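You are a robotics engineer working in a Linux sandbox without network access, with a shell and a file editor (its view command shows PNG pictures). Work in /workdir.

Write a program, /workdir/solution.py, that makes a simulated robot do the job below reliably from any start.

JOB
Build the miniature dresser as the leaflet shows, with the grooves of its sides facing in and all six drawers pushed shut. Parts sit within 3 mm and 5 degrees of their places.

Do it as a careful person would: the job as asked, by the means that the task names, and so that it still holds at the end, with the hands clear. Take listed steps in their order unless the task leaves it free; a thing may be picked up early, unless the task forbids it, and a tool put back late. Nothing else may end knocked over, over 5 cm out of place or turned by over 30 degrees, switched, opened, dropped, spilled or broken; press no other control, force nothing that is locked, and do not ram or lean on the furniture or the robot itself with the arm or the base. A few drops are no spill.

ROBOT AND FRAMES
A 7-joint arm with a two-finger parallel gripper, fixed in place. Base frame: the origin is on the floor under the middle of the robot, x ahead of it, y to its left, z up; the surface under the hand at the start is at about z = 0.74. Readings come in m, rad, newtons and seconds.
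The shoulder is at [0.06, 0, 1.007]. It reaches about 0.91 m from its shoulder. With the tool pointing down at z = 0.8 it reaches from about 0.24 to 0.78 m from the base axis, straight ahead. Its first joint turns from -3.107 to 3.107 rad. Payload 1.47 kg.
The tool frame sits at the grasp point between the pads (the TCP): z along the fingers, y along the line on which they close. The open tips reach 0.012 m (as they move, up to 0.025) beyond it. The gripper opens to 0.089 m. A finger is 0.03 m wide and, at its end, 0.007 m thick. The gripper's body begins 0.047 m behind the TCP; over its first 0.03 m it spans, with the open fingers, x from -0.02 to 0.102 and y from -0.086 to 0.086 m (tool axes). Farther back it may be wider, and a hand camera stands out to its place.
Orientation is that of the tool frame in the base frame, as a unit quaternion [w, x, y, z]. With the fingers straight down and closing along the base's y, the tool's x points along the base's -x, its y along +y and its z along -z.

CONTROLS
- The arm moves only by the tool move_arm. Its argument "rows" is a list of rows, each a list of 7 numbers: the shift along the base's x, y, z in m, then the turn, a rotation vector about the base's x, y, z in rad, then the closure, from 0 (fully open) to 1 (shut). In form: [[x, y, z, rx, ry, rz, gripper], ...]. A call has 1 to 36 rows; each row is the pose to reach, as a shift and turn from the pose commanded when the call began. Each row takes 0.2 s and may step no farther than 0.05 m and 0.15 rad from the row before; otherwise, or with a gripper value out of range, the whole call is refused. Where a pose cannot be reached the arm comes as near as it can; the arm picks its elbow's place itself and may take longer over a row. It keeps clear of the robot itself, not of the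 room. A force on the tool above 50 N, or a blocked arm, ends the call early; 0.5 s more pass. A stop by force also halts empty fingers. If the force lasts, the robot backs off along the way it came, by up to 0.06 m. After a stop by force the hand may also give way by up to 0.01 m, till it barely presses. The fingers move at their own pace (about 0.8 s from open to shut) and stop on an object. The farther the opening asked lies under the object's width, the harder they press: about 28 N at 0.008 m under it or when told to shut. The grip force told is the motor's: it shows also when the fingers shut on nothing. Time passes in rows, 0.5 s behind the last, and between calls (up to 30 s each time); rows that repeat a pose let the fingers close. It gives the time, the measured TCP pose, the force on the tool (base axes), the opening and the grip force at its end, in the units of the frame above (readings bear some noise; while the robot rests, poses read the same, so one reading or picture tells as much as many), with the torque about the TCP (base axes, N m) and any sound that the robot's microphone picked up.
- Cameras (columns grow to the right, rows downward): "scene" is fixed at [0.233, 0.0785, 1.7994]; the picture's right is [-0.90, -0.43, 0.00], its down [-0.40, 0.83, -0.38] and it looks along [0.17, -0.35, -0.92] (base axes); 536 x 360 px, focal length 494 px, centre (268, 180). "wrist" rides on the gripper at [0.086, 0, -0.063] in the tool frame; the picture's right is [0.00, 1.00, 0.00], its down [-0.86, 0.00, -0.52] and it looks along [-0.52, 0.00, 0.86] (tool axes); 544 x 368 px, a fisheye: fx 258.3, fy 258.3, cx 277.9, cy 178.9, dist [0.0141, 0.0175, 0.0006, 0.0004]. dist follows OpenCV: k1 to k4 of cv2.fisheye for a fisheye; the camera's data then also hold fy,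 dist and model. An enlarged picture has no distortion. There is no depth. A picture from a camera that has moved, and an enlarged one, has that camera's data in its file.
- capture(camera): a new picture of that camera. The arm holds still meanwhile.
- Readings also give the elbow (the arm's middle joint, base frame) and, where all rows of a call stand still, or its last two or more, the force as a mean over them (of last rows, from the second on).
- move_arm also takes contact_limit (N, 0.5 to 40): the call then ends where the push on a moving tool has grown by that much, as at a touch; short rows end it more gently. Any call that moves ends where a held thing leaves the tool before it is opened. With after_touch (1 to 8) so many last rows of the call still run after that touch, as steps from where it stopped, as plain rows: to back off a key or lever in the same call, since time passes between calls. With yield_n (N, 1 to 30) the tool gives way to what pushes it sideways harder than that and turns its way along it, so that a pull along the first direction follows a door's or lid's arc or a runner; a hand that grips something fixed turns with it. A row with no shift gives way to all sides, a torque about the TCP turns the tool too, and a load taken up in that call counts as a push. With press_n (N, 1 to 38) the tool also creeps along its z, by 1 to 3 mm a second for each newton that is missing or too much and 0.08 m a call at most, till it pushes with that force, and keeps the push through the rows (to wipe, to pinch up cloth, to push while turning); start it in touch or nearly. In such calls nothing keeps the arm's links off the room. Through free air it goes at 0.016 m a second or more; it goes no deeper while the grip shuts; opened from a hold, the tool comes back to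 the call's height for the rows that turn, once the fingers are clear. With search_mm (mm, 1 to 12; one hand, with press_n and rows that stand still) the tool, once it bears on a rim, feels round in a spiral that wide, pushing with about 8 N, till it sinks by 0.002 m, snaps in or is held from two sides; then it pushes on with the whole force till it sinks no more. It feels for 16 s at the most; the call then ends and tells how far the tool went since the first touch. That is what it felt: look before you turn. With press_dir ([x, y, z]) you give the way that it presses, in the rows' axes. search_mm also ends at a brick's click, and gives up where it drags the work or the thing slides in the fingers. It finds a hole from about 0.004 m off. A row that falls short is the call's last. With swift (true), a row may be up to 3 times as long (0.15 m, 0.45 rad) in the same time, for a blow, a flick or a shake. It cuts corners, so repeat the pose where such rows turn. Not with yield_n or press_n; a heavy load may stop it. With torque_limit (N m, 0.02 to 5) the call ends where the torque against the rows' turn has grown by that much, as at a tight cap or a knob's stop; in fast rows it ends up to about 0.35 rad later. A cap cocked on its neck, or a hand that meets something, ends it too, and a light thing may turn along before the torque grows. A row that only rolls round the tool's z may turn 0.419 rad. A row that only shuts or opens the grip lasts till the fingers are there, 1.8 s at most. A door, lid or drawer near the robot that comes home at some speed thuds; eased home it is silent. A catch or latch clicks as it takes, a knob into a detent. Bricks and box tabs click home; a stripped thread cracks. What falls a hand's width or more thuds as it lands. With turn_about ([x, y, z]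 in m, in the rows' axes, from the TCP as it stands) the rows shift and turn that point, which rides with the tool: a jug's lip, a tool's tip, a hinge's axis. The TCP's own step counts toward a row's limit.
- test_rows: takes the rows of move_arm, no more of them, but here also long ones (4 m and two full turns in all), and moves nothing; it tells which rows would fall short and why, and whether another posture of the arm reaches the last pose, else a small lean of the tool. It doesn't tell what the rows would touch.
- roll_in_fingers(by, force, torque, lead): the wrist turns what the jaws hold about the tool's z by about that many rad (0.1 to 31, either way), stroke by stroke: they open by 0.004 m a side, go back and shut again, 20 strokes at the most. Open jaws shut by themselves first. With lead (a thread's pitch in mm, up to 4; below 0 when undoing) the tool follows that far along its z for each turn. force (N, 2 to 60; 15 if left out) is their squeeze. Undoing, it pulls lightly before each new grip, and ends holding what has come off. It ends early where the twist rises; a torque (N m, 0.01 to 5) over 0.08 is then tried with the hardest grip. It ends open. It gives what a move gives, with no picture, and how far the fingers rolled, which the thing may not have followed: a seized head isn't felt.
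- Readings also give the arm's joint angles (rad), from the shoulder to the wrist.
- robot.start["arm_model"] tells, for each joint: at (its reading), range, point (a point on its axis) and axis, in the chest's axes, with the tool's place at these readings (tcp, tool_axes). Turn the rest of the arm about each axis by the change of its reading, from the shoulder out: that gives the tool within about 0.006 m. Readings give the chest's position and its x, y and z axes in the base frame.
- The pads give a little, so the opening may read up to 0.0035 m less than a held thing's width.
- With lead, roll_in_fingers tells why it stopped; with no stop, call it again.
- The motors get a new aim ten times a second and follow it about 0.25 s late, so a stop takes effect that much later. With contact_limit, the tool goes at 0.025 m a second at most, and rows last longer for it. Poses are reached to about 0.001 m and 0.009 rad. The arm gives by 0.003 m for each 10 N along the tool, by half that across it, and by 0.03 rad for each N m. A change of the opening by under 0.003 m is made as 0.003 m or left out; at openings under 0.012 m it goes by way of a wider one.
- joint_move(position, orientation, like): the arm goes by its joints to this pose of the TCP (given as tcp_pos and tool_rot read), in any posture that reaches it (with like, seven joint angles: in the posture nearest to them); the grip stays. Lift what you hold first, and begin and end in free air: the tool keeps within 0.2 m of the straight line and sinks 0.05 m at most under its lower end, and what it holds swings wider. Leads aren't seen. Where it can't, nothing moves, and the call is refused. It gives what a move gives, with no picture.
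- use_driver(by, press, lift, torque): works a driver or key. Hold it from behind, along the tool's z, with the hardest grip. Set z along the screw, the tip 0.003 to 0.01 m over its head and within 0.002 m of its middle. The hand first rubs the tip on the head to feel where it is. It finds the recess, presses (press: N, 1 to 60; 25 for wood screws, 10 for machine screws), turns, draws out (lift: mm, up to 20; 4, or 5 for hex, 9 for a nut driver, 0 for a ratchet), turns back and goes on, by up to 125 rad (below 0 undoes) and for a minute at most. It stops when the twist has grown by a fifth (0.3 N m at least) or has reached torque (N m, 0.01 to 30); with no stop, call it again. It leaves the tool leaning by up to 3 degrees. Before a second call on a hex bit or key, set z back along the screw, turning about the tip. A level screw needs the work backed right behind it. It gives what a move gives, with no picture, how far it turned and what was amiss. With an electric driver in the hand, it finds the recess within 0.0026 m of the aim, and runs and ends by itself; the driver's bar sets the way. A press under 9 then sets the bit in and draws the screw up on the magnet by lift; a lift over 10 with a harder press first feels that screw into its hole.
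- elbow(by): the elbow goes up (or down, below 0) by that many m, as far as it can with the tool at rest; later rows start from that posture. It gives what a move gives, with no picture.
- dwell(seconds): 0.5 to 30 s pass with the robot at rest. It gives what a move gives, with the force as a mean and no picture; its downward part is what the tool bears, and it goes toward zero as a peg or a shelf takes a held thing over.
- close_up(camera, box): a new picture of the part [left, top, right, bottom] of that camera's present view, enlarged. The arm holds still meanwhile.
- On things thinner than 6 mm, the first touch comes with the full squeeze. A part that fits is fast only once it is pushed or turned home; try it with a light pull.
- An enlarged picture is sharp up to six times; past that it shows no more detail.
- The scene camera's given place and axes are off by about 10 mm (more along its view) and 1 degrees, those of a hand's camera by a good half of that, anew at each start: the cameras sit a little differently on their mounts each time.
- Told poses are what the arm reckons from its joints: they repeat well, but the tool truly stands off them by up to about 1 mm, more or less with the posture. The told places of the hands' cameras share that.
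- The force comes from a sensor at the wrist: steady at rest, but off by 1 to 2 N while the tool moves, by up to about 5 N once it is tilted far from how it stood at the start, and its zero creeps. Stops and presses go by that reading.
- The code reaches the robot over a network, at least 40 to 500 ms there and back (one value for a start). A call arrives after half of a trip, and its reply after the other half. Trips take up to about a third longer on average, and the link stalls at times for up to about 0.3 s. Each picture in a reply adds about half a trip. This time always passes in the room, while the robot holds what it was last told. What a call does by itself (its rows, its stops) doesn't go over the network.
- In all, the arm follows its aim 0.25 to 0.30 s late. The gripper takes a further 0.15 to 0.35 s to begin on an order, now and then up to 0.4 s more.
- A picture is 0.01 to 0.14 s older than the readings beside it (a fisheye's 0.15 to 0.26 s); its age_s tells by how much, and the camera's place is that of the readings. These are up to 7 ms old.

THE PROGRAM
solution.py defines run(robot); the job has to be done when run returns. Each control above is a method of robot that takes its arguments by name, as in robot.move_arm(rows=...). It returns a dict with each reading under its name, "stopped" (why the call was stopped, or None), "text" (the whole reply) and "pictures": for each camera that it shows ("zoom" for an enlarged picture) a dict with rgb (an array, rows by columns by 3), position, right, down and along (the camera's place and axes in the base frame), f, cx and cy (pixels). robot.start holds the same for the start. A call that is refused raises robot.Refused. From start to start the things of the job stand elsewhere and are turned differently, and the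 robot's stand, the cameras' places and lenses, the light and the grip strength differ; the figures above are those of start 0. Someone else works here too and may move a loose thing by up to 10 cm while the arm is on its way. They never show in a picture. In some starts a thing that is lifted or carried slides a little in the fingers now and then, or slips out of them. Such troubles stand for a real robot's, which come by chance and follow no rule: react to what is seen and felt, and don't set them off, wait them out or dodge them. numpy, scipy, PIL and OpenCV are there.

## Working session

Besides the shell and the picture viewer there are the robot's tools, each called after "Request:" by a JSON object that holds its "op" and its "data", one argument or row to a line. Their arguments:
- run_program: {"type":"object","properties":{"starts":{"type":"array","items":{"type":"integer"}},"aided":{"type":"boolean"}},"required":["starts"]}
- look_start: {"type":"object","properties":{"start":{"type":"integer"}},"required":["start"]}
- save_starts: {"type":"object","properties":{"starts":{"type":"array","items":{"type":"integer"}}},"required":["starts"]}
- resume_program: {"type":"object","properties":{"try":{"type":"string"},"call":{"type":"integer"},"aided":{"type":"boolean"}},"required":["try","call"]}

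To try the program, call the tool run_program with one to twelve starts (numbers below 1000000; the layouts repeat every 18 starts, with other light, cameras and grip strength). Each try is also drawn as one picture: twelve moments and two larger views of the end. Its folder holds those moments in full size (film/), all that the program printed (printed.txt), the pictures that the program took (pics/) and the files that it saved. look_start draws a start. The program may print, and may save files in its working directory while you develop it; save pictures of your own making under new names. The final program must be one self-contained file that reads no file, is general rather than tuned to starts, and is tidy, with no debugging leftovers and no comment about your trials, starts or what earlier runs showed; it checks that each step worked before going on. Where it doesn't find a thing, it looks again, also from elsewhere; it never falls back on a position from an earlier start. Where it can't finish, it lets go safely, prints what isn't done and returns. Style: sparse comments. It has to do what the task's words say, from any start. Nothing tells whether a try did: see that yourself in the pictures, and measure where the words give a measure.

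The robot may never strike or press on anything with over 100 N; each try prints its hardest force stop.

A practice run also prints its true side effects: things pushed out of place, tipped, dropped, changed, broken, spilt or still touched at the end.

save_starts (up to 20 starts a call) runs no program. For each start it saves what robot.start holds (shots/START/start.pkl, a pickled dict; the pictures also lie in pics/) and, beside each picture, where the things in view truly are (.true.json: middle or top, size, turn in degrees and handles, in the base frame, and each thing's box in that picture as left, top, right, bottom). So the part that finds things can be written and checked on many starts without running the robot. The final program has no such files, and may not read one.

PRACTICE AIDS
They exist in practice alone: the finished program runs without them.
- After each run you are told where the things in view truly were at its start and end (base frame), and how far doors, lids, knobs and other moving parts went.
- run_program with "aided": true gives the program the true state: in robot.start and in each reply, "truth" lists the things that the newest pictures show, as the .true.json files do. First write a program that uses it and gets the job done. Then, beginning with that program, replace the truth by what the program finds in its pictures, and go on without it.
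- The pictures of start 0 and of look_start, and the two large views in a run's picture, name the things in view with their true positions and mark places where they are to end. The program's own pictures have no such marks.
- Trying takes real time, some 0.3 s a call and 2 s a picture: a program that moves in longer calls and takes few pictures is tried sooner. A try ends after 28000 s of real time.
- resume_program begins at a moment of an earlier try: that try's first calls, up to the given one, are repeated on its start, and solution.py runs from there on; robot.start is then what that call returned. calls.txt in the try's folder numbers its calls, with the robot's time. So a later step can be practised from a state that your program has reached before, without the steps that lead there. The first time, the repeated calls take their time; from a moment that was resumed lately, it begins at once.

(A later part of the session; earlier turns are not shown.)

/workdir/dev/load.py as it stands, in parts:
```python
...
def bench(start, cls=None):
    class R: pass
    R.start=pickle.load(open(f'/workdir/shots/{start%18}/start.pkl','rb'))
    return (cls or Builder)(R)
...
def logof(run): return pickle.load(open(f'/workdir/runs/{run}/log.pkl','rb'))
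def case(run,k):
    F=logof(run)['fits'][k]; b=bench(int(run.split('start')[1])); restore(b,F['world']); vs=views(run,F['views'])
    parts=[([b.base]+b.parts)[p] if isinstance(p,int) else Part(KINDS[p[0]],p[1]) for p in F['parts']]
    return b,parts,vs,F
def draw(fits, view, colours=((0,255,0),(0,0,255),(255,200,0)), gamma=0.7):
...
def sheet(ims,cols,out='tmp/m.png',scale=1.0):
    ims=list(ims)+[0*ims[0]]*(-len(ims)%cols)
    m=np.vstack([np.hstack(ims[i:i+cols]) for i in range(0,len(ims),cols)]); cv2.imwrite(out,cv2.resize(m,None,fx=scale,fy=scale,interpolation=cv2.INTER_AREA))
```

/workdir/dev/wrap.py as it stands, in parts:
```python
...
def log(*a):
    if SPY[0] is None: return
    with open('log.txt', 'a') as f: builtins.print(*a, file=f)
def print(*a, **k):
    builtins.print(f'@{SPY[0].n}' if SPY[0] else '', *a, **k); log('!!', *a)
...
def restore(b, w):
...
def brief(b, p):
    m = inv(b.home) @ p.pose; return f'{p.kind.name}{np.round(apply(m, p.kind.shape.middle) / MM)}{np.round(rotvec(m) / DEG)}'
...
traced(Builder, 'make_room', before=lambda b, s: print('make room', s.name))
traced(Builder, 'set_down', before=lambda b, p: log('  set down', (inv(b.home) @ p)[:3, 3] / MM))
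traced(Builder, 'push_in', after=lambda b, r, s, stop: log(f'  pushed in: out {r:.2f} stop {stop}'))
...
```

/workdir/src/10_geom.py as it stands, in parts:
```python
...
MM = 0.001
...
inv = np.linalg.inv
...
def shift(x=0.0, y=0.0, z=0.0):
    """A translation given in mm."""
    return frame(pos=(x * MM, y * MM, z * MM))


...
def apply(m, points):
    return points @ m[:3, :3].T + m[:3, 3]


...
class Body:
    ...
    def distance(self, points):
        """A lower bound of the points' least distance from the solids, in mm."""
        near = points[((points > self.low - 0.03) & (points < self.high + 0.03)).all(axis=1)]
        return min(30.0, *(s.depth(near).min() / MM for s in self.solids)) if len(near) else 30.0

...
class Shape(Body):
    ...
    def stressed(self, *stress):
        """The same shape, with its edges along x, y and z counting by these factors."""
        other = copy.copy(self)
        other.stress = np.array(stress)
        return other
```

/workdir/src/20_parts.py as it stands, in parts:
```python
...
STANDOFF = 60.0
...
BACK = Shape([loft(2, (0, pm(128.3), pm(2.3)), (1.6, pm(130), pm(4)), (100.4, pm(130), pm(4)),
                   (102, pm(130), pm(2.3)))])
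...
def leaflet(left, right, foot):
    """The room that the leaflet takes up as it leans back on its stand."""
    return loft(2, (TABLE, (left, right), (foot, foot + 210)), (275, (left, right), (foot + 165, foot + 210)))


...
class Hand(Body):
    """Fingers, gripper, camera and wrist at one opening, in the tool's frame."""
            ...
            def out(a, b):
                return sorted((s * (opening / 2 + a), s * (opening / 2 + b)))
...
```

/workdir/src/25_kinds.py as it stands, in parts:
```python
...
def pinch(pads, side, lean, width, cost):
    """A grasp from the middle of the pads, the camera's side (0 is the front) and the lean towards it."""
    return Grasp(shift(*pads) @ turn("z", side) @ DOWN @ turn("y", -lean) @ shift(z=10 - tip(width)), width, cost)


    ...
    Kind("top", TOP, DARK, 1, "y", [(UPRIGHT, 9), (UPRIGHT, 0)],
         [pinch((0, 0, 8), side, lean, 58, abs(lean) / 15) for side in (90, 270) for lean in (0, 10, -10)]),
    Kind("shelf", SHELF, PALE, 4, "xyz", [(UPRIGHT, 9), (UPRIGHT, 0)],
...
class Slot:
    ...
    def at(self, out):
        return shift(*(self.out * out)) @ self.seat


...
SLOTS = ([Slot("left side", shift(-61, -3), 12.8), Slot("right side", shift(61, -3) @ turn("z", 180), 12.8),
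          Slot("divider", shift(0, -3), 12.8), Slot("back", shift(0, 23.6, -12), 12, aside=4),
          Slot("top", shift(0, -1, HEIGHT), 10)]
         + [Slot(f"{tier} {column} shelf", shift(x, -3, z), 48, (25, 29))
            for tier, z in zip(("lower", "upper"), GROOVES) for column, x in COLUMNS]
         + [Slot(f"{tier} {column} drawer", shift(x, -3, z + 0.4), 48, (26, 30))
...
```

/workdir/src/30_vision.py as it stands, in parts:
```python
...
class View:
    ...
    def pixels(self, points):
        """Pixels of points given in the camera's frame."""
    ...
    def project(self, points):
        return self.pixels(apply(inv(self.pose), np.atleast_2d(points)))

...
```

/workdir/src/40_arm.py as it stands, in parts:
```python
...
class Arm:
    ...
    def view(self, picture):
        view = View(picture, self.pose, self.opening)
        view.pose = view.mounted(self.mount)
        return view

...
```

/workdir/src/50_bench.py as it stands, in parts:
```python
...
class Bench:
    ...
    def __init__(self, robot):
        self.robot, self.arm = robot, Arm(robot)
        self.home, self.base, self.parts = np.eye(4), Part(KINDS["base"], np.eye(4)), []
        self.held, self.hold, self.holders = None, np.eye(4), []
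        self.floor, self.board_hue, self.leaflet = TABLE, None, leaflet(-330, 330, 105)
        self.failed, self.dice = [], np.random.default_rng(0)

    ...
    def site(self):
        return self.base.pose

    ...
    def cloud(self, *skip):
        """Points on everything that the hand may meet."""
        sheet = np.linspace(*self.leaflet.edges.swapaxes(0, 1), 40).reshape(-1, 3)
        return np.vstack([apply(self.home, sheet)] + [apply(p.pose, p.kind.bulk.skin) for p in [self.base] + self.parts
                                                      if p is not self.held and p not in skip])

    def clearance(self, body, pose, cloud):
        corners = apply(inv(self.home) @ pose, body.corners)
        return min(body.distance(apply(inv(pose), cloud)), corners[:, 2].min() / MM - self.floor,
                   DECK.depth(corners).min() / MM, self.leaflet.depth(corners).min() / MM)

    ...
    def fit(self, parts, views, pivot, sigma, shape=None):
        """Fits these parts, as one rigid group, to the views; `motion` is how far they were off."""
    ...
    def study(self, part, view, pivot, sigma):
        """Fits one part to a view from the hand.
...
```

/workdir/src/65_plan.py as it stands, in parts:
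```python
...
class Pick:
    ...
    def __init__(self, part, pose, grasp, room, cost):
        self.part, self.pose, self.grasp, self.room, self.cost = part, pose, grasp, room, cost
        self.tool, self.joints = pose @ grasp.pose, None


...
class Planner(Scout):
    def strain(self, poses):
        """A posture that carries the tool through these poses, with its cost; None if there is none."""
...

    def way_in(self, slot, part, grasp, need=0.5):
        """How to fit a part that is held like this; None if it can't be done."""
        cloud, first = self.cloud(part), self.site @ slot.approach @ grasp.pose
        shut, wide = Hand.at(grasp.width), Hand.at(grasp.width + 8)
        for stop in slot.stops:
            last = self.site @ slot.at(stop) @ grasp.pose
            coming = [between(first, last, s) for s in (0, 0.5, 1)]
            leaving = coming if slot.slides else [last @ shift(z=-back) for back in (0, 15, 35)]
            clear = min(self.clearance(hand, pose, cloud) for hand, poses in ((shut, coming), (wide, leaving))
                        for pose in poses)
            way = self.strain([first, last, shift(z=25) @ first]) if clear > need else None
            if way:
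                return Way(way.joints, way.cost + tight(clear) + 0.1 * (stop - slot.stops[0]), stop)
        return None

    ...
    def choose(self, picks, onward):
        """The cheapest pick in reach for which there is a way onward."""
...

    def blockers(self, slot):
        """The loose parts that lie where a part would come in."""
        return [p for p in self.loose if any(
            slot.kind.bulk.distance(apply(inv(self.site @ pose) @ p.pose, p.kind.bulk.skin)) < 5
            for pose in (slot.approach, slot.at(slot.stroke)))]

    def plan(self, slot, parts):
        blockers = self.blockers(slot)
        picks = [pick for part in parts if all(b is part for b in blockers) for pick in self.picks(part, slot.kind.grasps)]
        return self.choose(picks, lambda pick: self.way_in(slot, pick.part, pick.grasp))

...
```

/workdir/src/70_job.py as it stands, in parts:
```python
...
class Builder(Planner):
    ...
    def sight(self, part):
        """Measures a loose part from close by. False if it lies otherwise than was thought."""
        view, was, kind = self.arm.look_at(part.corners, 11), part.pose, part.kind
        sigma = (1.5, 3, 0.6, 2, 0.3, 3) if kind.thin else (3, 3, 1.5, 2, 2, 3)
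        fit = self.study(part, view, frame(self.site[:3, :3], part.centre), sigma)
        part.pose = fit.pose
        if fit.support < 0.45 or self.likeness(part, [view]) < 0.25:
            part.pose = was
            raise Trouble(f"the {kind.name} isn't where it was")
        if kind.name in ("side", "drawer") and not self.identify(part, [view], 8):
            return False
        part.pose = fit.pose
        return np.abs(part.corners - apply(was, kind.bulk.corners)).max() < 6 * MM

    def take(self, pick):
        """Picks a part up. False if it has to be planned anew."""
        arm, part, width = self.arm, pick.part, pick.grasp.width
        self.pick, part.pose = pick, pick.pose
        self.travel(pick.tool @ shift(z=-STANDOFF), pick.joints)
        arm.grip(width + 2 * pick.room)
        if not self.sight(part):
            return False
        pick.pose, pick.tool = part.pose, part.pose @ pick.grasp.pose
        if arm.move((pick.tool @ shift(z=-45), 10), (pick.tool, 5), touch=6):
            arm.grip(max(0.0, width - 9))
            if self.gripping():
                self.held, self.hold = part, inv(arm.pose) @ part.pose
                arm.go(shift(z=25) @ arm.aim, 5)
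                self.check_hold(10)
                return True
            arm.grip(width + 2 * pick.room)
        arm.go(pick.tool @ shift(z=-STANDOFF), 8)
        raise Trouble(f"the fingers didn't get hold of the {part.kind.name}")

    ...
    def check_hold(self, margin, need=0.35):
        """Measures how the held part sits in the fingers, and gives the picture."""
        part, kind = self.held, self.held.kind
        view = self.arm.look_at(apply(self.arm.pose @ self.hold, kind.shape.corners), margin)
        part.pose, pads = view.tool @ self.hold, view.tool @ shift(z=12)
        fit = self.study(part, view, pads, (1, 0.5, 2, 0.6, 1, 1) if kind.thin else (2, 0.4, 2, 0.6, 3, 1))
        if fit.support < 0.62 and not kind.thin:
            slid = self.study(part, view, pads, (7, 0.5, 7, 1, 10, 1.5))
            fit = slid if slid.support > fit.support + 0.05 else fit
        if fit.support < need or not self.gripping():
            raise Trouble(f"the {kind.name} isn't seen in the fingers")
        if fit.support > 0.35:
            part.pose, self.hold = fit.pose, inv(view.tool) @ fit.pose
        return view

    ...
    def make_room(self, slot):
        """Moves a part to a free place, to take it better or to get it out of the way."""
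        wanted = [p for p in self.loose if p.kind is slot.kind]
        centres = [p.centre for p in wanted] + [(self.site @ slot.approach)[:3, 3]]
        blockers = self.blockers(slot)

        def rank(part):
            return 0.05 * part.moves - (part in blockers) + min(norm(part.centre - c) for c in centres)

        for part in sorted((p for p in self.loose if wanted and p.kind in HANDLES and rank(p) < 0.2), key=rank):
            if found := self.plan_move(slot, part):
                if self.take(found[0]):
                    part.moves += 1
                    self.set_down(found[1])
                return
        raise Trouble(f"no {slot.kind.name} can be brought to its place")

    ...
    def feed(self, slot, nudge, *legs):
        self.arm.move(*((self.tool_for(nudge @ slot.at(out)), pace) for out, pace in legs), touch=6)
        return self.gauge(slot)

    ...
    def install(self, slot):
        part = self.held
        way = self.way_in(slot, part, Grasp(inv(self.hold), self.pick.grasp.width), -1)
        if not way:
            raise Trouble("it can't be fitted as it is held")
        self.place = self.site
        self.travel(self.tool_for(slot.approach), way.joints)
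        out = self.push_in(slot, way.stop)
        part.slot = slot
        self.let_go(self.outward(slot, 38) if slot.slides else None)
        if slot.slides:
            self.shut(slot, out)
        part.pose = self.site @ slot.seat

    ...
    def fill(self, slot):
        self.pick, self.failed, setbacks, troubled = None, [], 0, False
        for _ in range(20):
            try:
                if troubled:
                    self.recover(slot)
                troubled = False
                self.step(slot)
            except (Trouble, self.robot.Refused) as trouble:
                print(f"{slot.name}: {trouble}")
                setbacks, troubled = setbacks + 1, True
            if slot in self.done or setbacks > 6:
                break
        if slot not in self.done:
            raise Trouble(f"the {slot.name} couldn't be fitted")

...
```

Request:
{"op": "run_program", "data": {
  "starts": [54,61]
}}

```text
start 54: the program ran to its end; ended at 548 s after 341 calls; force stops 0; side effects: none; picture: runs/016_start54/film.png
truly, at the start (base frame, m): dresser side middle [0.506, -0.152, 0.805], turned -135.0 degrees; dresser divider middle [0.552, -0.106, 0.805], turned -135.0 degrees; dresser side middle [0.597, -0.06, 0.805], turned 45.0 degrees; dresser back middle [0.652, -0.129, 0.8], turned -135.0 degrees; dresser top middle [0.45, -0.062, 0.762], turned -135.0 degrees; gallery rail middle [0.576, 0.039, 0.763], turned -135.0 degrees; drawer shelf middle [0.23, -0.279, 0.76], turned -135.0 degrees; drawer shelf middle [0.173, -0.336, 0.76], turned -135.0 degrees; drawer shelf middle [0.117, -0.392, 0.76], turned -135.0 degrees; drawer shelf middle [0.06, -0.449, 0.76], turned -135.0 degrees; miniature drawer middle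 [0.336, -0.493, 0.762], turned -139.0 degrees; miniature drawer middle [0.061, -0.344, 0.76], turned 50.0 degrees; miniature drawer middle [0.2, -0.603, 0.762], turned 15.0 degrees; miniature drawer middle [0.545, -0.204, 0.762], turned 136.0 degrees; miniature drawer middle [0.23, -0.419, 0.762], turned -150.0 degrees; miniature drawer middle [0.094, -0.533, 0.762], turned -85.0 degrees
truly, at the end (base frame, m): dresser side middle [0.479, -0.25, 0.813], turned -135.0 degrees; dresser divider middle [0.436, -0.293, 0.813], turned -135.0 degrees; dresser side middle [0.392, -0.336, 0.813], turned 45.0 degrees; dresser back middle [0.455, -0.313, 0.807], turned 45.0 degrees; dresser top middle [0.45, -0.062, 0.762], turned -135.0 degrees; gallery rail middle [0.576, 0.039, 0.763], turned -135.0 degrees; drawer shelf middle [0.23, -0.279, 0.76], turned -135.0 degrees; drawer shelf middle [0.173, -0.336, 0.76], turned -135.0 degrees; drawer shelf middle [0.117, -0.392, 0.76], turned -135.0 degrees; drawer shelf middle [0.06, -0.449, 0.76], turned -135.0 degrees; miniature drawer middle [0.336, -0.493, 0.762], turned -139.0 degrees; miniature drawer middle [0.061, -0.344, 0.76], turned 49.0 degrees; miniature drawer middle [0.2, -0.603, 0.762], turned 15.0 degrees; miniature drawer middle [0.327, -0.397, 0.762], turned 135.0 degrees; miniature drawer middle [0.23, -0.419, 0.762], turned -150.0 degrees; miniature drawer middle [0.094, -0.533, 0.762], turned -85.0 degrees
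@207 back: the back isn't where it was
@246 make room top
@263 make room top
@263 top: no top can be brought to its place
@278 make room top
@278 top: no top can be brought to its place
@290 make room top
@290 top: no top can be brought to its place
@303 make room top
@303 top: no top can be brought to its place
@315 make room top
@315 top: no top can be brought to its place
@327 make room top
@327 top: no top can be brought to its place
@339 make room top
@339 top: no top can be brought to its place
@339 Stopped: the top couldn't be fitted.
@339 drift [-0.75  0.05] -0.3
@340 Not done: top, lower left shelf, lower right shelf, upper left shelf, upper right shelf, bottom left drawer, bottom right drawer, middle left drawer, middle right drawer, upper left drawer, upper right drawer, rail.
@340 t 548.4

start 61: the program ran to its end; ended at 428 s after 262 calls; force stops 0; side effects: mc back is still touched; picture: runs/016_start61/film.png
truly, at the start (base frame, m): dresser side middle [0.415, 0.2, 0.805], turned -90.0 degrees; dresser divider middle [0.415, 0.265, 0.805], turned -90.0 degrees; dresser side middle [0.415, 0.33, 0.805], turned 90.0 degrees; dresser back middle [0.502, 0.32, 0.8], turned -90.0 degrees; dresser top middle [0.312, 0.225, 0.762], turned -90.0 degrees; gallery rail middle [0.33, 0.385, 0.763], turned -90.0 degrees; drawer shelf middle [0.31, -0.085, 0.76], turned -90.0 degrees; drawer shelf middle [0.31, -0.165, 0.76], turned -90.0 degrees; drawer shelf middle [0.31, -0.245, 0.76], turned -90.0 degrees; drawer shelf middle [0.31, -0.325, 0.76], turned -90.0 degrees; miniature drawer middle [0.492, -0.092, 0.762], turned 48.0 degrees; miniature drawer middle [0.52, -0.276, 0.762], turned 178.0 degrees; miniature drawer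 middle [0.445, -0.383, 0.759], turned 32.0 degrees; miniature drawer middle [0.294, 0.076, 0.762], turned 62.0 degrees; miniature drawer middle [0.402, -0.14, 0.762], turned -100.0 degrees; miniature drawer middle [0.386, -0.247, 0.762], turned 27.0 degrees
truly, at the end (base frame, m): dresser side middle [0.467, 0.111, 0.813], turned -90.0 degrees; dresser divider middle [0.467, 0.05, 0.813], turned -90.0 degrees; dresser side middle [0.467, -0.011, 0.813], turned 90.0 degrees; dresser back middle [0.493, 0.06, 0.82], turned -90.0 degrees; dresser top middle [0.312, 0.225, 0.762], turned -90.0 degrees; gallery rail middle [0.33, 0.385, 0.763], turned -90.0 degrees; drawer shelf middle [0.31, -0.085, 0.76], turned -90.0 degrees; drawer shelf middle [0.31, -0.165, 0.76], turned -90.0 degrees; drawer shelf middle [0.31, -0.245, 0.76], turned -90.0 degrees; drawer shelf middle [0.31, -0.325, 0.76], turned -90.0 degrees; miniature drawer middle [0.492, -0.092, 0.762], turned 48.0 degrees; miniature drawer middle [0.52, -0.276, 0.762], turned 178.0 degrees; miniature drawer middle [0.445, -0.383, 0.759], turned 32.0 degrees; miniature drawer middle [0.294, 0.076, 0.762], turned 62.0 degrees; miniature drawer middle [0.402, -0.14, 0.762], turned -100.0 degrees; miniature drawer middle [0.386, -0.247, 0.762], turned 27.0 degrees
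@262 back: it doesn't go in
@262 run
    task()
    ~~~~^^
  File "solution.py", line 1700, in <lambda>
    for task in (lambda: (builder.prepare(), builder.assemble()), builder.withdraw):
                                             ~~~~~~~~~~~~~~~~^^
  File "solution.py", line 1679, in assemble
    self.fill(slot)
    ~~~~~~~~~^^^^^^
  File "solution.py", line 1652, in fill
    self.recover(slot)
    ~~~~~~~~~~~~^^^^^^
  File "solution.py", line 1633, in recover
    self.set_down(pick.pose, pick.joints)
    ~~~~~~~~~~~~~^^^^^^^^^^^^^^^^^^^^^^^^
  File "solution.py", line 1780, in g
    if before: before(self, *a, **k)
               ~~~~~~^^^^^^^^^^^^^^^
TypeError: <lambda>() takes 2 positional arguments but 3 were given

@262 t 428.2
```

```bash
cd /workdir; sed -i "s/traced(Builder, 'set_down', before=lambda b, p: /traced(Builder, 'set_down', before=lambda b, p, *a: /" dev/wrap.py; cat > dev/show.sh <<'EOF'
#!/bin/bash
# usage: show.sh RUN "pattern" N
grep -m1 -A$3 -- "$2" /workdir/runs/$1/log.txt | sed 's/ q=\[[^]]*\]//; s/ bal=.*//; s/move_arm rows=/mv/; s/lim=None //; s/  */ /g' | cut -c1-${4:-170}
EOF
chmod +x dev/show.sh; dev/show.sh 016_start61 "== back" 100 | grep -v "^ \[" ; echo; dev/show.sh 016_start54 "== back" 150 | grep -v "^ \[" | head -50
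```

```text
== back mark 185 t=337
 take back[-270. 33. 31.][-177. 0. 0.] cost 0.10 room 9 g [ 31. 0. 102.] [ 0. 0. -1.] [ 0.6 0.2 -0. 1.97 -0.04 0.93 2.19]
 route slack 1.24 z 160
 fit 44 @190 back: d=[ 0. -0.32 -0. ][ 0.94 -0. 0.12] sup=0.70
 fit 45 @190 back: d=[ 0.29 0. -0.05][-0. 0.09 0. ] sup=0.71
 fit 46 @195 back held: d=[ 0. -1.04 0. ][-0.35 0. 0.3 ] sup=0.57
 fit 47 @195 back held: d=[-0.4 -0. -0.58][-0. 0.46 -0. ] sup=0.57
 route slack 1.24 z 160
 fit 48 @199 back held: d=[ 0. -0.28 0. ][-0.19 0. 0.04] sup=0.64
 fit 49 @199 back held: d=[-0.02 -0. 0.05][-0. 0.02 0. ] sup=0.64
 fit 50 @199 base+: d=[-0.18 0.61 -0.23][-0.04 0.03 -0.1 ] sup=0.75
 gauge 27.1 27.2
 fit 51 @202 back held: d=[0.01 0.18 0.01][ 0.06 0. -0.06] sup=0.64
 fit 52 @202 back held: d=[0.09 0. 0.12][-0. 0.04 0. ] sup=0.64
 fit 53 @202 base+: d=[ 0.17 -0.01 -0.4 ][-0.03 0.02 -0.06] sup=0.76
 gauge 13.9 14.0
 fit 54 @206 back held: d=[-0. -0.24 -0. ][-0.03 -0.01 0.1 ] sup=0.63
 fit 55 @206 back held: d=[ 0.55 -0. -0.65][-0. 0.12 0. ] sup=0.63
 fit 56 @206 base+: d=[-0.31 0.53 -0.13][-0.05 0.02 0.22] sup=0.72
 gauge 11.9 12.3
 fit 57 @209 back held: d=[ 0. -0.04 0. ][ 0.1 -0. 0.02] sup=0.63
 fit 58 @209 back held: d=[ 0.35 0. -0.08][0. 0.01 0. ] sup=0.63
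 fit 59 @209 base+: d=[ 0.36 0.14 -0.17][-0.04 0.03 0.03] sup=0.72
 gauge 15.7 15.9
 fit 60 @213 back held: d=[0. 0.28 0. ][-0.02 -0. -0.04] sup=0.63
 fit 61 @213 back held: d=[ 0.56 0. -0.92][-0. -0.18 -0. ] sup=0.65
 fit 62 @213 base+: d=[-0.49 -0.27 -0.16][-0.04 0.02 0.05] sup=0.77
 gauge 12.4 12.8
 fit 63 @216 back held: d=[ 0. -0.25 0.01][-0.12 0. -0.03] sup=0.64
 fit 64 @216 back held: d=[ 0.63 -0. -0.3 ][-0. 0.22 0. ] sup=0.65
 fit 65 @216 base+: d=[-0.03 0.03 -0.28][-0.04 0.02 0.05] sup=0.76
 gauge 16.1 16.2
 fit 66 @220 back held: d=[ 0. -0.19 0. ][-0.13 -0.01 -0.07] sup=0.59
 fit 67 @220 back held: d=[ 0.06 -0. -0.06][-0. -0.55 0. ] sup=0.63
 fit 68 @220 base+: d=[-0.02 0.39 -0.21][-0.05 0.02 0.02] sup=0.75
 gauge 11.9 12.8
 fit 69 @223 back held: d=[0. 0.26 0. ][0.07 0. 0.06] sup=0.61
 fit 70 @223 back held: d=[ 0.45 0. -0.33][-0. 0.25 0. ] sup=0.61
 fit 71 @223 base+: d=[ 0.02 -0.27 -0.34][-0.04 0.02 -0.16] sup=0.76
 gauge 16.2 16.5
 fit 72 @226 back held: d=[-0. 0.21 -0. ][ 0.01 0. -0.1 ] sup=0.59
 fit 73 @226 back held: d=[ 0.47 0. -0.74][-0. 0.05 -0. ] sup=0.59
 fit 74 @226 base+: d=[ 0.02 -0.25 -0.35][-0.04 0.01 -0.06] sup=0.75
 gauge 13.9 14.6
 fit 75 @230 back held: d=[ 0. -0.35 0.01][-0.14 0. 0.08] sup=0.57
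 fit 76 @230 back held: d=[ 0.06 -0. 0.22][-0. -0.11 0. ] sup=0.58
 fit 77 @230 base+: d=[ 0.1 0.5 -0.3][-0.05 0.02 0.1 ] sup=0.73
 gauge 13.1 13.3
 fit 78 @233 back held: d=[0. 0.11 0. ][ 0.08 0. -0.01] sup=0.58
 fit 79 @233 back held: d=[ 0.24 0. -0.22][ 0. 0.14 -0. ] sup=0.58
 fit 80 @233 base+: d=[-0.28 -0.35 -0.28][-0.04 0.02 -0.06] sup=0.75
 gauge 16.1 16.3
 fit 81 @237 back held: d=[0. 0.19 0. ][-0.12 -0. 0.11] sup=0.61
 fit 82 @237 back held: d=[ 0.71 0. -0.22][-0. 0.1 0. ] sup=0.62
 fit 83 @237 base+: d=[ 0.06 0.8 -0.49][-0.05 0.01 -0. ] sup=0.74
 gauge 13.4 13.8
 OFF [-0.3 0.2 0.37] 0.8802865904871026
 fit 84 @240 back held: d=[-0. 0.23 -0. ][ 0.07 0. -0.01] sup=0.58
 fit 85 @240 back held: d=[ 0.29 0. -0.77][-0. 0.14 0. ] sup=0.59
 fit 86 @240 base+: d=[-0.03 -0.41 -0.27][-0.03 0.02 -0.2 ] sup=0.74
 gauge 15.2 16.5
 fit 87 @244 back held: d=[ 0. -0.02 0. ][-0.04 -0.01 -0.06] sup=0.59
 fit 88 @244 back held: d=[ 0.33 0. -0.46][ 0. -0.2 0. ] sup=0.59
 fit 89 @244 base+: d=[-0.23 0.15 -0.12][ 0.01 -0.01 0.22] sup=0.77
 gauge 12.9 13.6
 OFF [-0.5 0.7 -0.44] 0.7388818863422398
 fit 90 @247 back held: d=[ 0. -0.36 0.01][ 0. 0. -0.02] sup=0.59
 fit 91 @247 back held: d=[0.06 0. 0.17][-0. 0. 0.] sup=0.58
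 fit 92 @247 base+: d=[ 0.12 -0.26 -0.27][-0.03 -0.01 0.01] sup=0.76
 gauge 15.9 16.4
 fit 93 @251 back held: d=[0. 0.01 0. ][-0.02 -0.01 0.04] sup=0.59

== back mark 203 t=339
 take back[-270. 32. 31.][ 0. 5. -180.] cost 0.12 room 9 g [-31. 0. 102.] [ 0. 0. -1.] [-0.15 0.52 -0. 1.51 -0.04 1.06 -0.91]
 route slack 1.03 z 139
 fit 47 @207 back: d=[-0. -1.87 -0. ][3.9 0. 0.08] sup=0.36
 fit 48 @207 back: d=[-0.3 -0. -0.16][ 0. 0.04 -0. ] sup=0.38
!! back: the back isn't where it was
 judge rail[-334. -141. -6.][-1. 0. -0.] 0.60 views 1 like 0.66
 judge drawer[-137. 10. -7.][ -0. -1. -89.] 0.73 views 2 like 0.63
 judge back[-270. 31. 30.][ 5. -0. 0.] 0.57 views 3 like 0.86
 FOUND 16 drawer[ 302. -232. -10.][ 1. 24. -173.] top[-175. -157. -7.][ -0. -180. -0.] drawer[211. 73. -7.][ 0. 0. -4.] shelf[ 376. -155. -8.][ -1. 0. -180.] drawer[407. 
 route slack 1.23 z 192
 fit 49 @220 base+: d=[-0.18 -0.52 0. ][-0.01 0.01 -0.07] sup=0.68
 fit 50 @220 base+: d=[-2.1 1.45 -0.01][-0.02 -0.01 -0.09] sup=0.66
 fit 51 @220 base+: d=[ 1.19 -1.02 -0.01][-0. 0.01 0.6 ] sup=0.21
 fit 52 @220 base+: d=[-5.39 -2.69 0.03][-0.01 -0. 3.93] sup=0.30
 fit 53 @220 base+: d=[-1.35 -3.65 -0.03][ 0. -0. 0.36] sup=0.16
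 fit 54 @220 base+: d=[-11.46 -2.71 0.05][-0.01 0. 2.54] sup=0.21
== back mark 220 t=360
 take back[-270. 31. 30.][ 5. -0. 0.] cost 0.60 room 9 g [-31. 0. 102.] [ 0. 0. -1.] [-0.23 0.37 -0.01 1.74 -0.05 0.96 2.16]
 route slack 1.23 z 272
 fit 55 @225 back: d=[-0. 0.19 0. ][-0.26 0.01 -0.1 ] sup=0.66
 fit 56 @225 back: d=[-0.64 -0. 0.17][ 0. 0.02 -0. ] sup=0.68
 fit 57 @230 back held: d=[ 0. -0.46 0. ][-0.09 -0. -0. ] sup=0.62
 fit 58 @230 back held: d=[ 0.62 -0. 0.09][-0. -0.61 0. ] sup=0.61
 route slack 1.22 z 230
 fit 59 @235 back held: d=[-0. 0.21 -0. ][-0.12 -0. -0.05] sup=0.53
 fit 60 @235 back held: d=[0.47 0. 0.57][-0. -0.52 -0. ] sup=0.50
 fit 61 @235 base+: d=[ 0.23 0.02 -0.21][ 0.03 -0.05 0.04] sup=0.75
 gauge 27.0 27.2
 fit 62 @238 back held: d=[ 0. -0.15 0. ][-0.26 -0. -0.14] sup=0.55
 fit 63 @238 back held: d=[ 0.5 -0. -0. ][ 0. 0.53 -0. ] sup=0.57
 fit 64 @238 base+: d=[ 0.3 -0.14 -0.32][ 0.03 -0.06 -0.23] sup=0.72
 gauge 13.3 15.1
 OFF [ 0.87 -0.35 0.99] 0.4080313539663832
 fit 65 @242 back held: d=[-0. 0.23 -0. ][ 0.46 -0. 0.29] sup=0.62
 fit 66 @242 back held: d=[-0.01 0. -0.15][ 0. -0.02 0. ] sup=0.63
 fit 67 @242 base+: d=[-0.95 0.3 -0.36][ 0.02 -0.04 -0.08] sup=0.79
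 gauge -0.6 -0.2
 pushed in: out -0.40 stop 0
== back mark 244 t=403
 fit 68 @246 base+: d=[-0.19 0.45 -0.46][ 0.03 -0.05 -0.04] sup=0.72
 fit 69 @246 back: d=[0.15 1.5 0.01][-1.65 0.4 0.13] sup=0.61
 EXAMINED back out 0.0 True site [-0.73 0.81] -0.3
== top mark 246 t=404
!! make room top
 take drawer[-137. 10. -7.][ -0. -1. -89.] cost 3.25 room 7 g [26. -0. 29.] [-0.71 0. -0.71] [-0.38 0.1 0.06 2.51 -2.1 0.37 2.45]
 route slack 1.22 z 160
 OFF [-1.21 0.1 -0.62] 0.3672624849513395
 fit 70 @251 drawer: d=[-0.07 1.72 0.38][ 0.35 0.46 -0.01] sup=0.77
 identify drawer[-137. 11. -7.][ -0. 0. -89.] same=True
```

```bash
cd /workdir && cat > tmp/k11.py <<'EOF'
from dev.load import *
b=bench(54); restore(b,logof('016_start54')['marks'][246]); slot=SLOTS[4]
print(b.leaflet.points.min(0)/MM,b.leaflet.points.max(0)/MM,[brief(b,p) for p in b.blockers(slot)])
for p in [p for p in b.loose if p.kind is slot.kind]:
    picks=list(b.picks(p,slot.kind.grasps))
    print(brief(b,p),[(round(k.cost,1),bool(b.strain([k.tool @ shift(z=-STANDOFF), k.tool, shift(z=25) @ k.tool])),bool(b.way_in(slot,p,k.grasp))) for k in picks])
    for g in slot.kind.grasps:
        last=b.site@slot.at(0)@g.pose
        print([round(b.clearance(Hand.at(g.width+m),last,b.cloud(p)),1) for m in (0,8)],[round(Hand.at(g.width).distance(apply(inv(last)@q.pose,q.kind.bulk.skin)),1) for q in b.built])
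print([brief(b,p) for p in b.built])
EOF
python3 tmp/k11.py; cat > tmp/k14.py <<'EOF'
from dev.load import *
cases=[('016_start61',46),('016_start61',48),('016_start61',51),('016_start54',57),('016_start54',59),('014_start36',38),('014_start40',50),('014_start44',39),('014_start46',45),('014_start49',39),('014_start51',38)]
ims=[]
for st in ((0.1,3,0.1),(0.001,3,0.001),(0.001,8,0.001)):
    sh=BACK.stressed(*st); print(st)
    for run,k in cases:
        b,parts,vs,F=case(run,k); p=parts[0]; v=vs[0]; pads=v.tool@shift(z=12); h=inv(v.tool)@p.pose
        C=np.array([[s*65,0,z] for s in (-1,1) for z in (0,102)])*MM; T=apply(h,C); i=np.argmax(T[:,0]+T[:,2]); out=[]
        p.pose=b.fit([p],[v],pads,(.1,0.5,.1,0.6,.1,1)).motion@p.pose
        for it in range(6):
            f=b.fit([p],[v],pads,(1,.1,2,.1,1,.1),sh); p.pose=f.motion@p.pose
            if it in(0,5): out.append(np.round((apply(inv(v.tool)@p.pose,C[i])-T[i])[[0,2]]/MM,1))
        print('  ',run[-2:],k,*out,end='')
    print()
for run,k in cases[1:5:3]+cases[6:7]:
    b,parts,vs,F=case(run,k); p=parts[0]; v=vs[0]; pads=v.tool@shift(z=12)
    p.pose=b.fit([p],[v],pads,(.1,0.5,.1,0.6,.1,1)).motion@p.pose
    f=b.fit([p],[v],pads,(1,.1,2,.1,1,.1),sh); t=f.traces[0]; print(np.round(t.pixels[t.group==1]),np.round(t.weight[t.group==1],2))
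    im=draw([],v)[:,242:322]; im2=draw([f],v)[:,242:322]; ims+= [cv2.resize(x,None,fx=2,fy=2,interpolation=cv2.INTER_CUBIC) for x in (im,im2)]
sheet(ims,6)
EOF
python3 tmp/k14.py | tr -s ' \n' ' '
```

```text
 [-290.    129.43  -29.  ] [142.   339.43 275.  ] []
 top[-175. -157.   -7.][  -0. -180.   -0.] [(np.float64(0.0), True, False), (np.float64(0.8), True, False), (np.float64(0.7), True, False), (np.float64(0.0), True, False), (np.float64(0.7), True, False), (np.float64(0.8), True, False)]
 [np.float64(-0.2), np.float64(3.4)] [30.0, 30.0, np.float64(3.0), 30.0, np.float64(-0.2)]
 [np.float64(-0.5), np.float64(3.4)] [30.0, 30.0, np.float64(3.0), 30.0, np.float64(-0.5)]
 [np.float64(-0.5), np.float64(3.5)] [30.0, 30.0, np.float64(3.0), 30.0, np.float64(-0.5)]
 [np.float64(-0.2), np.float64(3.4)] [30.0, 30.0, np.float64(3.0), 30.0, np.float64(-0.2)]
 [np.float64(-0.5), np.float64(3.5)] [30.0, 30.0, np.float64(3.0), 30.0, np.float64(-0.5)]
 [np.float64(-0.5), np.float64(3.4)] [30.0, 30.0, np.float64(3.0), 30.0, np.float64(-0.5)]
 ['base[ -1.   1. -10.][-0. -0. -0.]', 'side[-62.  -2.  44.][-0. -0. -0.]', 'divider[-1. -2. 44.][-0. -0. -0.]', 'side[60. -3. 44.][ -0.   0. 180.]', 'back[-0. 26. 39.][-2.  0. -0.]']
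 (0.1, 3, 0.1) 61 46 [ 0.3 -0.9] [ 0.2 -0.8] 61 48 [0. 0.] [0. 0.1] 61 51 [0.2 0.1] [0.2 0.1] 54 57 [-0.3 0.4] [-0. 0.2] 54 59 [-0.3 0.9] [ 1.9 -0.7] 36 38 [ 0.3 -1.3] [ 0.4 -1.4] 40 50 [-0.2 0. ] [-0.4 0.1] 44 39 [ 0.1 -0.4] [ 0.4 -0.7] 46 45 [0.2 0. ] [0.2 0. ] 49 39 [-0.6 0.6] [-0.3 -0.7] 51 38 [-0.1 -0.2] [-0.2 -0.2] (0.001, 3, 0.001) 61 46 [ 0.3 -0.9] [ 0.1 -0.8] 61 48 [0. 0.] [-0. 0.1] 61 51 [0.2 0.1] [0.2 0.1] 54 57 [-0.3 0.4] [-0. 0.2] 54 59 [-0.3 0.9] [ 1.9 -0.7] 36 38 [ 0.4 -1.3] [ 0.4 -1.4] 40 50 [-0.2 0. ] [-0.4 0.1] 44 39 [-0.4 0.9] [-0.1 0.8] 46 45 [0.2 0. ] [0.2 0. ] 49 39 [-0.6 0.6] [-0.3 -0.7] 51 38 [-0.1 -0.3] [-0.1 -0.3] (0.001, 8, 0.001) 61 46 [ 0.2 -0.8] [ 0.1 -0.8] 61 48 [0. 0.] [-0. 0.1] 61 51 [0.2 0.1] [0.2 0.1] 54 57 [-0.2 0.3] [-0. 0.2] 54 59 [ 1.5 -0.5] [ 2. -0.8] 36 38 [ 0.4 -1.4] [ 0.4 -1.4] 40 50 [-0.3 0.1] [-0.4 0.1] 44 39 [-0.3 0.9] [-0.1 0.8] 46 45 [0.2 0. ] [0.2 0. ] 49 39 [-0.7 0.7] [-0.8 0.9] 51 38 [-0.1 -0.3] [-0.1 -0.3] [[275. 107.] [275. 420.] [274. 226.]] [1. 0.9 0.6] [[254. 104.] [262. 209.] [255. 422.]] [1. 0.6 0.93] [[286. 90.] [286. 444.] [281. 231.]] [1. 1. 0.6] 
```

View /workdir/tmp/m.png

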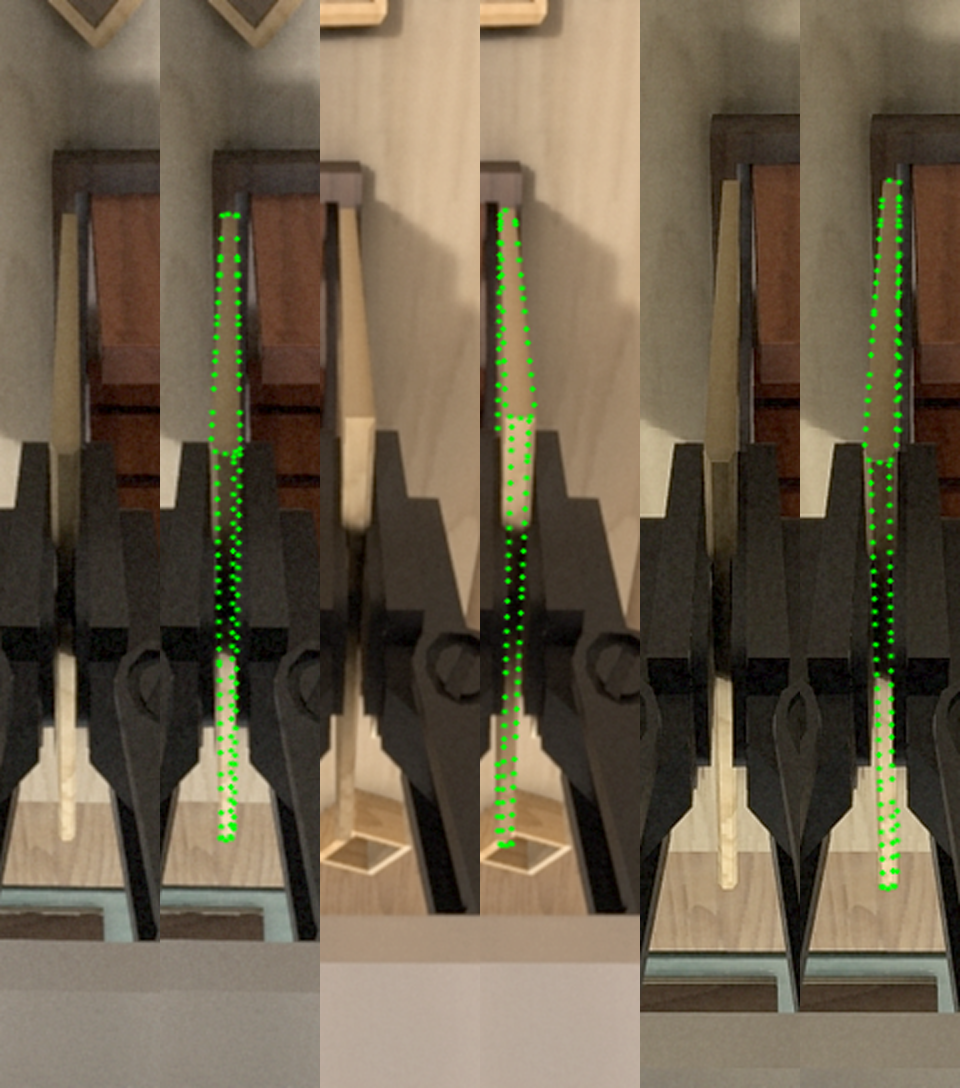

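```bash
cd /workdir && cat > tmp/k14.py <<'EOF'
from dev.load import *
ims=[]
for k in (51,54,60,66,75,81):
    b,parts,vs,F=case('016_start61',k); p=parts[0]; v=vs[0]
    c=v.project(apply(b.site,np.array([[s*65.3,23.6,0] for s in (-1,1)])*MM)); c=c[np.argmin(c[:,1])].astype(int)
    print(k,(inv(b.site)@v.tool)[:3,3]/MM,(inv(b.home)@v.tool)[:3,3]/MM,(inv(b.site)@p.pose)[:3,3]/MM)
    im=draw([],v,gamma=0.55)[c[1]-30:c[1]+50,c[0]-30:c[0]+30]; ims.append(cv2.resize(im,None,fx=4.5,fy=4.5,interpolation=cv2.INTER_CUBIC))
sheet(ims,6)
EOF
python3 tmp/k14.py; dev/show.sh 016_start61 "fit 53 " 40 | grep "^ \[" | head -14
```

```text
 51 [ 31.08  23.42 102.31] [ 31.36  24.85 102.31] [-0.68 24.07  1.72]
 54 [ 31.2   23.56 100.01] [ 31.66  24.95 100.01] [-0.82 24.11 -0.6 ]
 60 [30.35 23.04 99.51] [30.86 25.24 99.51] [-0.3  23.62 -0.54]
 66 [30.87 22.72 98.71] [30.86 24.74 98.71] [ 1.65 23.65 -0.21]
 75 [27.44 23.62 98.81] [27.45 25.43 98.81] [-0.88 23.48  1.04]
 81 [28.02 23.64 98.71] [27.85 25.63 98.71] [ 0.04 24.34  0.91]
 [203] mv1 lim=6.0 t=363.3 p=[492.9 18.6 871.1] F=[ 0.2 0.6 -0.2] w=3.8 
 [204] mv15 lim=6.0 t=365.7 p=[493.2 18.3 868.8] F=[-0.1 0.6 0.5] w=3.8 STOP stopped in row 9: the force on the tool changed by as much as was asked; the commanded pose n
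 [207] mv2 t=368.6 p=[493.1 18.1 872.5] F=[ 0. 0.8 -0.6] w=3.8 
 [210] mv1 lim=6.0 t=371.3 p=[493.4 19.3 870.8] F=[-0.1 1. -0.8] w=3.8 
 [211] mv14 lim=6.0 t=373.7 p=[493.2 19.2 868.2] F=[-0.1 0.7 -0.5] w=3.8 STOP stopped in row 8: the force on the tool changed by as much as was asked; the commanded pose 
 [214] mv2 t=376.5 p=[493. 19.1 871.7] F=[ 0. 0.7 -0.2] w=3.8 
 [217] mv1 lim=6.0 t=379.1 p=[493.1 20.3 870.3] F=[ 0.3 0.4 -0.4] w=3.8 
 [218] mv16 lim=6.0 t=381.5 p=[493.7 18.5 866.7] F=[-0.4 0.8 -0.3] w=3.8 STOP stopped in row 9: the force on the tool changed by as much as was asked; the commanded pose 
 [221] mv2 t=384.4 p=[492.9 18.9 871.3] F=[ 0.2 0.6 -0.2] w=3.8 
 [224] mv2 lim=6.0 t=387.1 p=[493.4 20.8 868.5] F=[-0.1 0.6 -0.3] w=3.8 
 [227] mv1 lim=6.0 t=389.7 p=[493.3 22.1 868.7] F=[ 0.1 0.6 -0.1] w=3.8 
```

View /workdir/tmp/m.png

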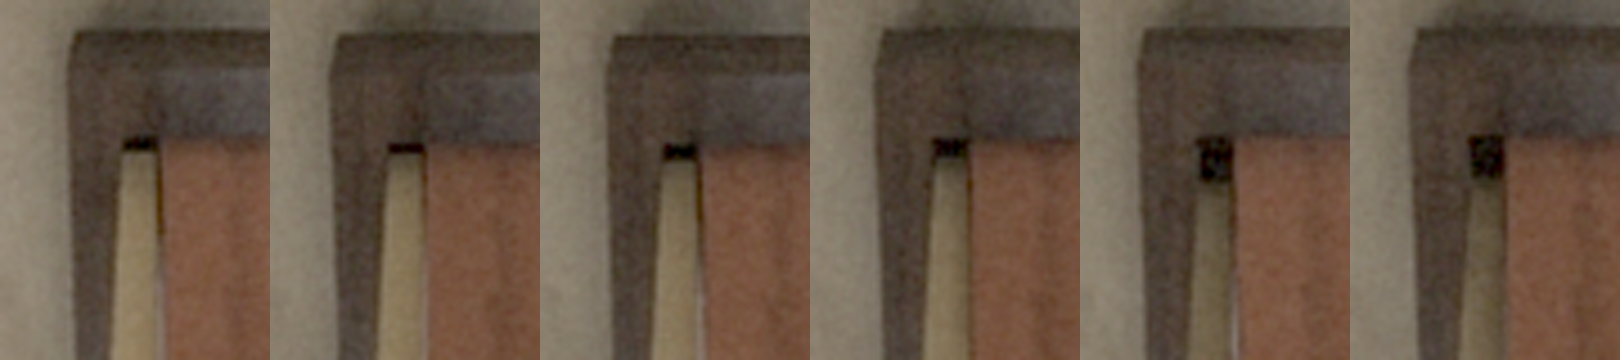

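```bash
cd /workdir && python3 - <<'EOF'
from tmp.sub import sub
p='src/25_kinds.py'
sub(p,'''         [pinch((0, 0, 8), side, lean, 58, abs(lean) / 15) for side in (90, 270) for lean in (0, 10, -10)]),''',
'''         [pinch((0, 0, z), side, lean, 58, abs(lean) / 15)
          for side in (90, 270) for lean, z in ((0, 8), (0, 11), (10, 10), (-10, 10))]),''')
p='src/70_job.py'
sub(p,'(1.5, 3, 0.6, 2, 0.3, 3) if kind.thin','(1.5, 3, 0.6, 4, 0.3, 3) if kind.thin')
sub(p,'''                self.held, self.hold = part, inv(arm.pose) @ part.pose
''','''                self.held, self.hold = part, inv(arm.pose) @ part.pose
                pick.hold = self.hold
''')
sub(p,'''        part.pose, pads = view.tool @ self.hold, view.tool @ shift(z=12)
        fit = self.study(part, view, pads, (1, 0.5, 2, 0.6, 1, 1) if kind.thin else (2, 0.4, 2, 0.6, 3, 1))
''','''        # An edge-on view tells little, so each such fit starts from the hold as it was taken, lest errors add up.
        part.pose, pads = view.tool @ (self.pick.hold if kind.thin else self.hold), view.tool @ shift(z=12)
        fit = self.study(part, view, pads, (1, 1, 2, 1, 0.8, 1) if kind.thin else (2, 0.4, 2, 0.6, 3, 1))
''')
sub(p,'''for out, pace in legs), touch=6)''','''for out, pace in legs), touch=5)''')
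sub(p,'''        blockers = self.blockers(slot)

''','''        blockers = self.blockers(slot, slot.kind.grasps[0])

''')
sub(p,'''        self.pick, self.failed, setbacks, troubled = None, [], 0, False''','''        self.pick, self.failed, self.setbacks, troubled = None, [], 0, False''')
sub(p,'''                setbacks, troubled = setbacks + 1, True
            if slot in self.done or setbacks > 6:''','''                self.setbacks, troubled = self.setbacks + 1, True
            if slot in self.done or self.setbacks > 6:''')
sub(p,'''self.pick.grasp.width), -1)''','''self.pick.grasp.width), -3)''')
p='src/65_plan.py'
sub(p,'''        self.tool, self.joints = pose @ grasp.pose, None''','''        self.tool, self.joints, self.hold = pose @ grasp.pose, None, inv(grasp.pose)''')
sub(p,'''    def blockers(self, slot):
        """The loose parts that lie where a part would come in."""
        return [p for p in self.loose if any(
            slot.kind.bulk.distance(apply(inv(self.site @ pose) @ p.pose, p.kind.bulk.skin)) < 5
            for pose in (slot.approach, slot.at(slot.stroke)))]
''','''    def blockers(self, slot, grasp=None):
        """The loose parts that lie where a part would come in, or the hand that holds it so."""
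        bodies = [(slot.kind.bulk, pose) for pose in (slot.approach, slot.at(slot.stroke))]
        if grasp and slot.slides:
            bodies += [(Hand.at(grasp.width + 8), pose @ grasp.pose) for pose in (slot.approach, slot.at(slot.stops[0]))]
        return [p for p in self.loose if any(
            body.distance(apply(inv(self.site @ pose) @ p.pose, p.kind.bulk.skin)) < 5 for body, pose in bodies)]
''')
sub(p,'''    def way_in(self, slot, part, grasp, need=0.5):''','''    def way_in(self, slot, part, grasp, need):''')
sub(p,'''        return self.choose(picks, lambda pick: self.way_in(slot, pick.part, pick.grasp))''','''        need = 0.5 - 0.8 * min(self.setbacks, 3)
        return self.choose(picks, lambda pick: self.way_in(slot, pick.part, pick.grasp, need))''')
sub('src/50_bench.py','self.failed, self.dice = [], np.random.default_rng(0)','self.failed, self.setbacks, self.dice = [], 0, np.random.default_rng(0)')
EOF
./mk.sh dev/wrap.py; python3 dev/resume.py 016_start61 185
```

```text
1838 solution.py
```

Request:
{"op": "resume_program", "data": {
  "try": "016_start61",
  "call": 185
}}

```text
start 61: the program ran to its end; ended at 1434 s after 627 calls; force stops 0; side effects: none; picture: runs/017_start61/film.png
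truly, at the start (base frame, m): dresser side middle [0.415, 0.2, 0.805], turned -90.0 degrees; dresser divider middle [0.415, 0.265, 0.805], turned -90.0 degrees; dresser side middle [0.415, 0.33, 0.805], turned 90.0 degrees; dresser back middle [0.502, 0.32, 0.8], turned -90.0 degrees; dresser top middle [0.312, 0.225, 0.762], turned -90.0 degrees; gallery rail middle [0.33, 0.385, 0.763], turned -90.0 degrees; drawer shelf middle [0.31, -0.085, 0.76], turned -90.0 degrees; drawer shelf middle [0.31, -0.165, 0.76], turned -90.0 degrees; drawer shelf middle [0.31, -0.245, 0.76], turned -90.0 degrees; drawer shelf middle [0.31, -0.325, 0.76], turned -90.0 degrees; miniature drawer middle [0.492, -0.092, 0.762], turned 48.0 degrees; miniature drawer middle [0.52, -0.276, 0.762], turned 178.0 degrees; miniature drawer middle [0.445, -0.383, 0.759], turned 32.0 degrees; miniature drawer middle [0.294, 0.076, 0.762], turned 62.0 degrees; miniature drawer middle [0.402, -0.14, 0.762], turned -100.0 degrees; miniature drawer middle [0.386, -0.247, 0.762], turned 27.0 degrees
truly, at the end (base frame, m): dresser side middle [0.467, 0.111, 0.813], turned -90.0 degrees; dresser divider middle [0.467, 0.05, 0.813], turned -90.0 degrees; dresser side middle [0.467, -0.011, 0.813], turned 90.0 degrees; dresser back middle [0.495, 0.05, 0.807], turned -90.0 degrees; dresser top middle [0.47, 0.05, 0.863], turned -90.0 degrees; gallery rail middle [0.489, 0.05, 0.874], turned -90.0 degrees; drawer shelf middle [0.47, 0.019, 0.83], turned 90.0 degrees; drawer shelf middle [0.469, 0.019, 0.798], turned 90.0 degrees; drawer shelf middle [0.47, 0.081, 0.83], turned 90.0 degrees; drawer shelf middle [0.469, 0.081, 0.798], turned -90.0 degrees; miniature drawer middle [0.464, 0.019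, 0.782], turned -90.0 degrees; miniature drawer middle [0.464, 0.081, 0.782], turned -90.0 degrees; miniature drawer middle [0.464, 0.019, 0.845], turned -90.0 degrees; miniature drawer middle [0.464, 0.019, 0.813], turned -90.0 degrees; miniature drawer middle [0.465, 0.081, 0.845], turned -91.0 degrees; miniature drawer middle [0.464, 0.082, 0.813], turned -90.0 degrees
@319 middle right drawer: the arm was stopped on its way (stopped in row 7: the held thing left the tool; the commanded pose is now the measured one)
@346 middle right drawer: the fingers didn't get hold of the drawer
@518 middle left drawer: it isn't seen in its place
@626 drift [0.13 3.06] 0.0
@627 The dresser is built and its drawers are shut.
@627 t 1433.7
```

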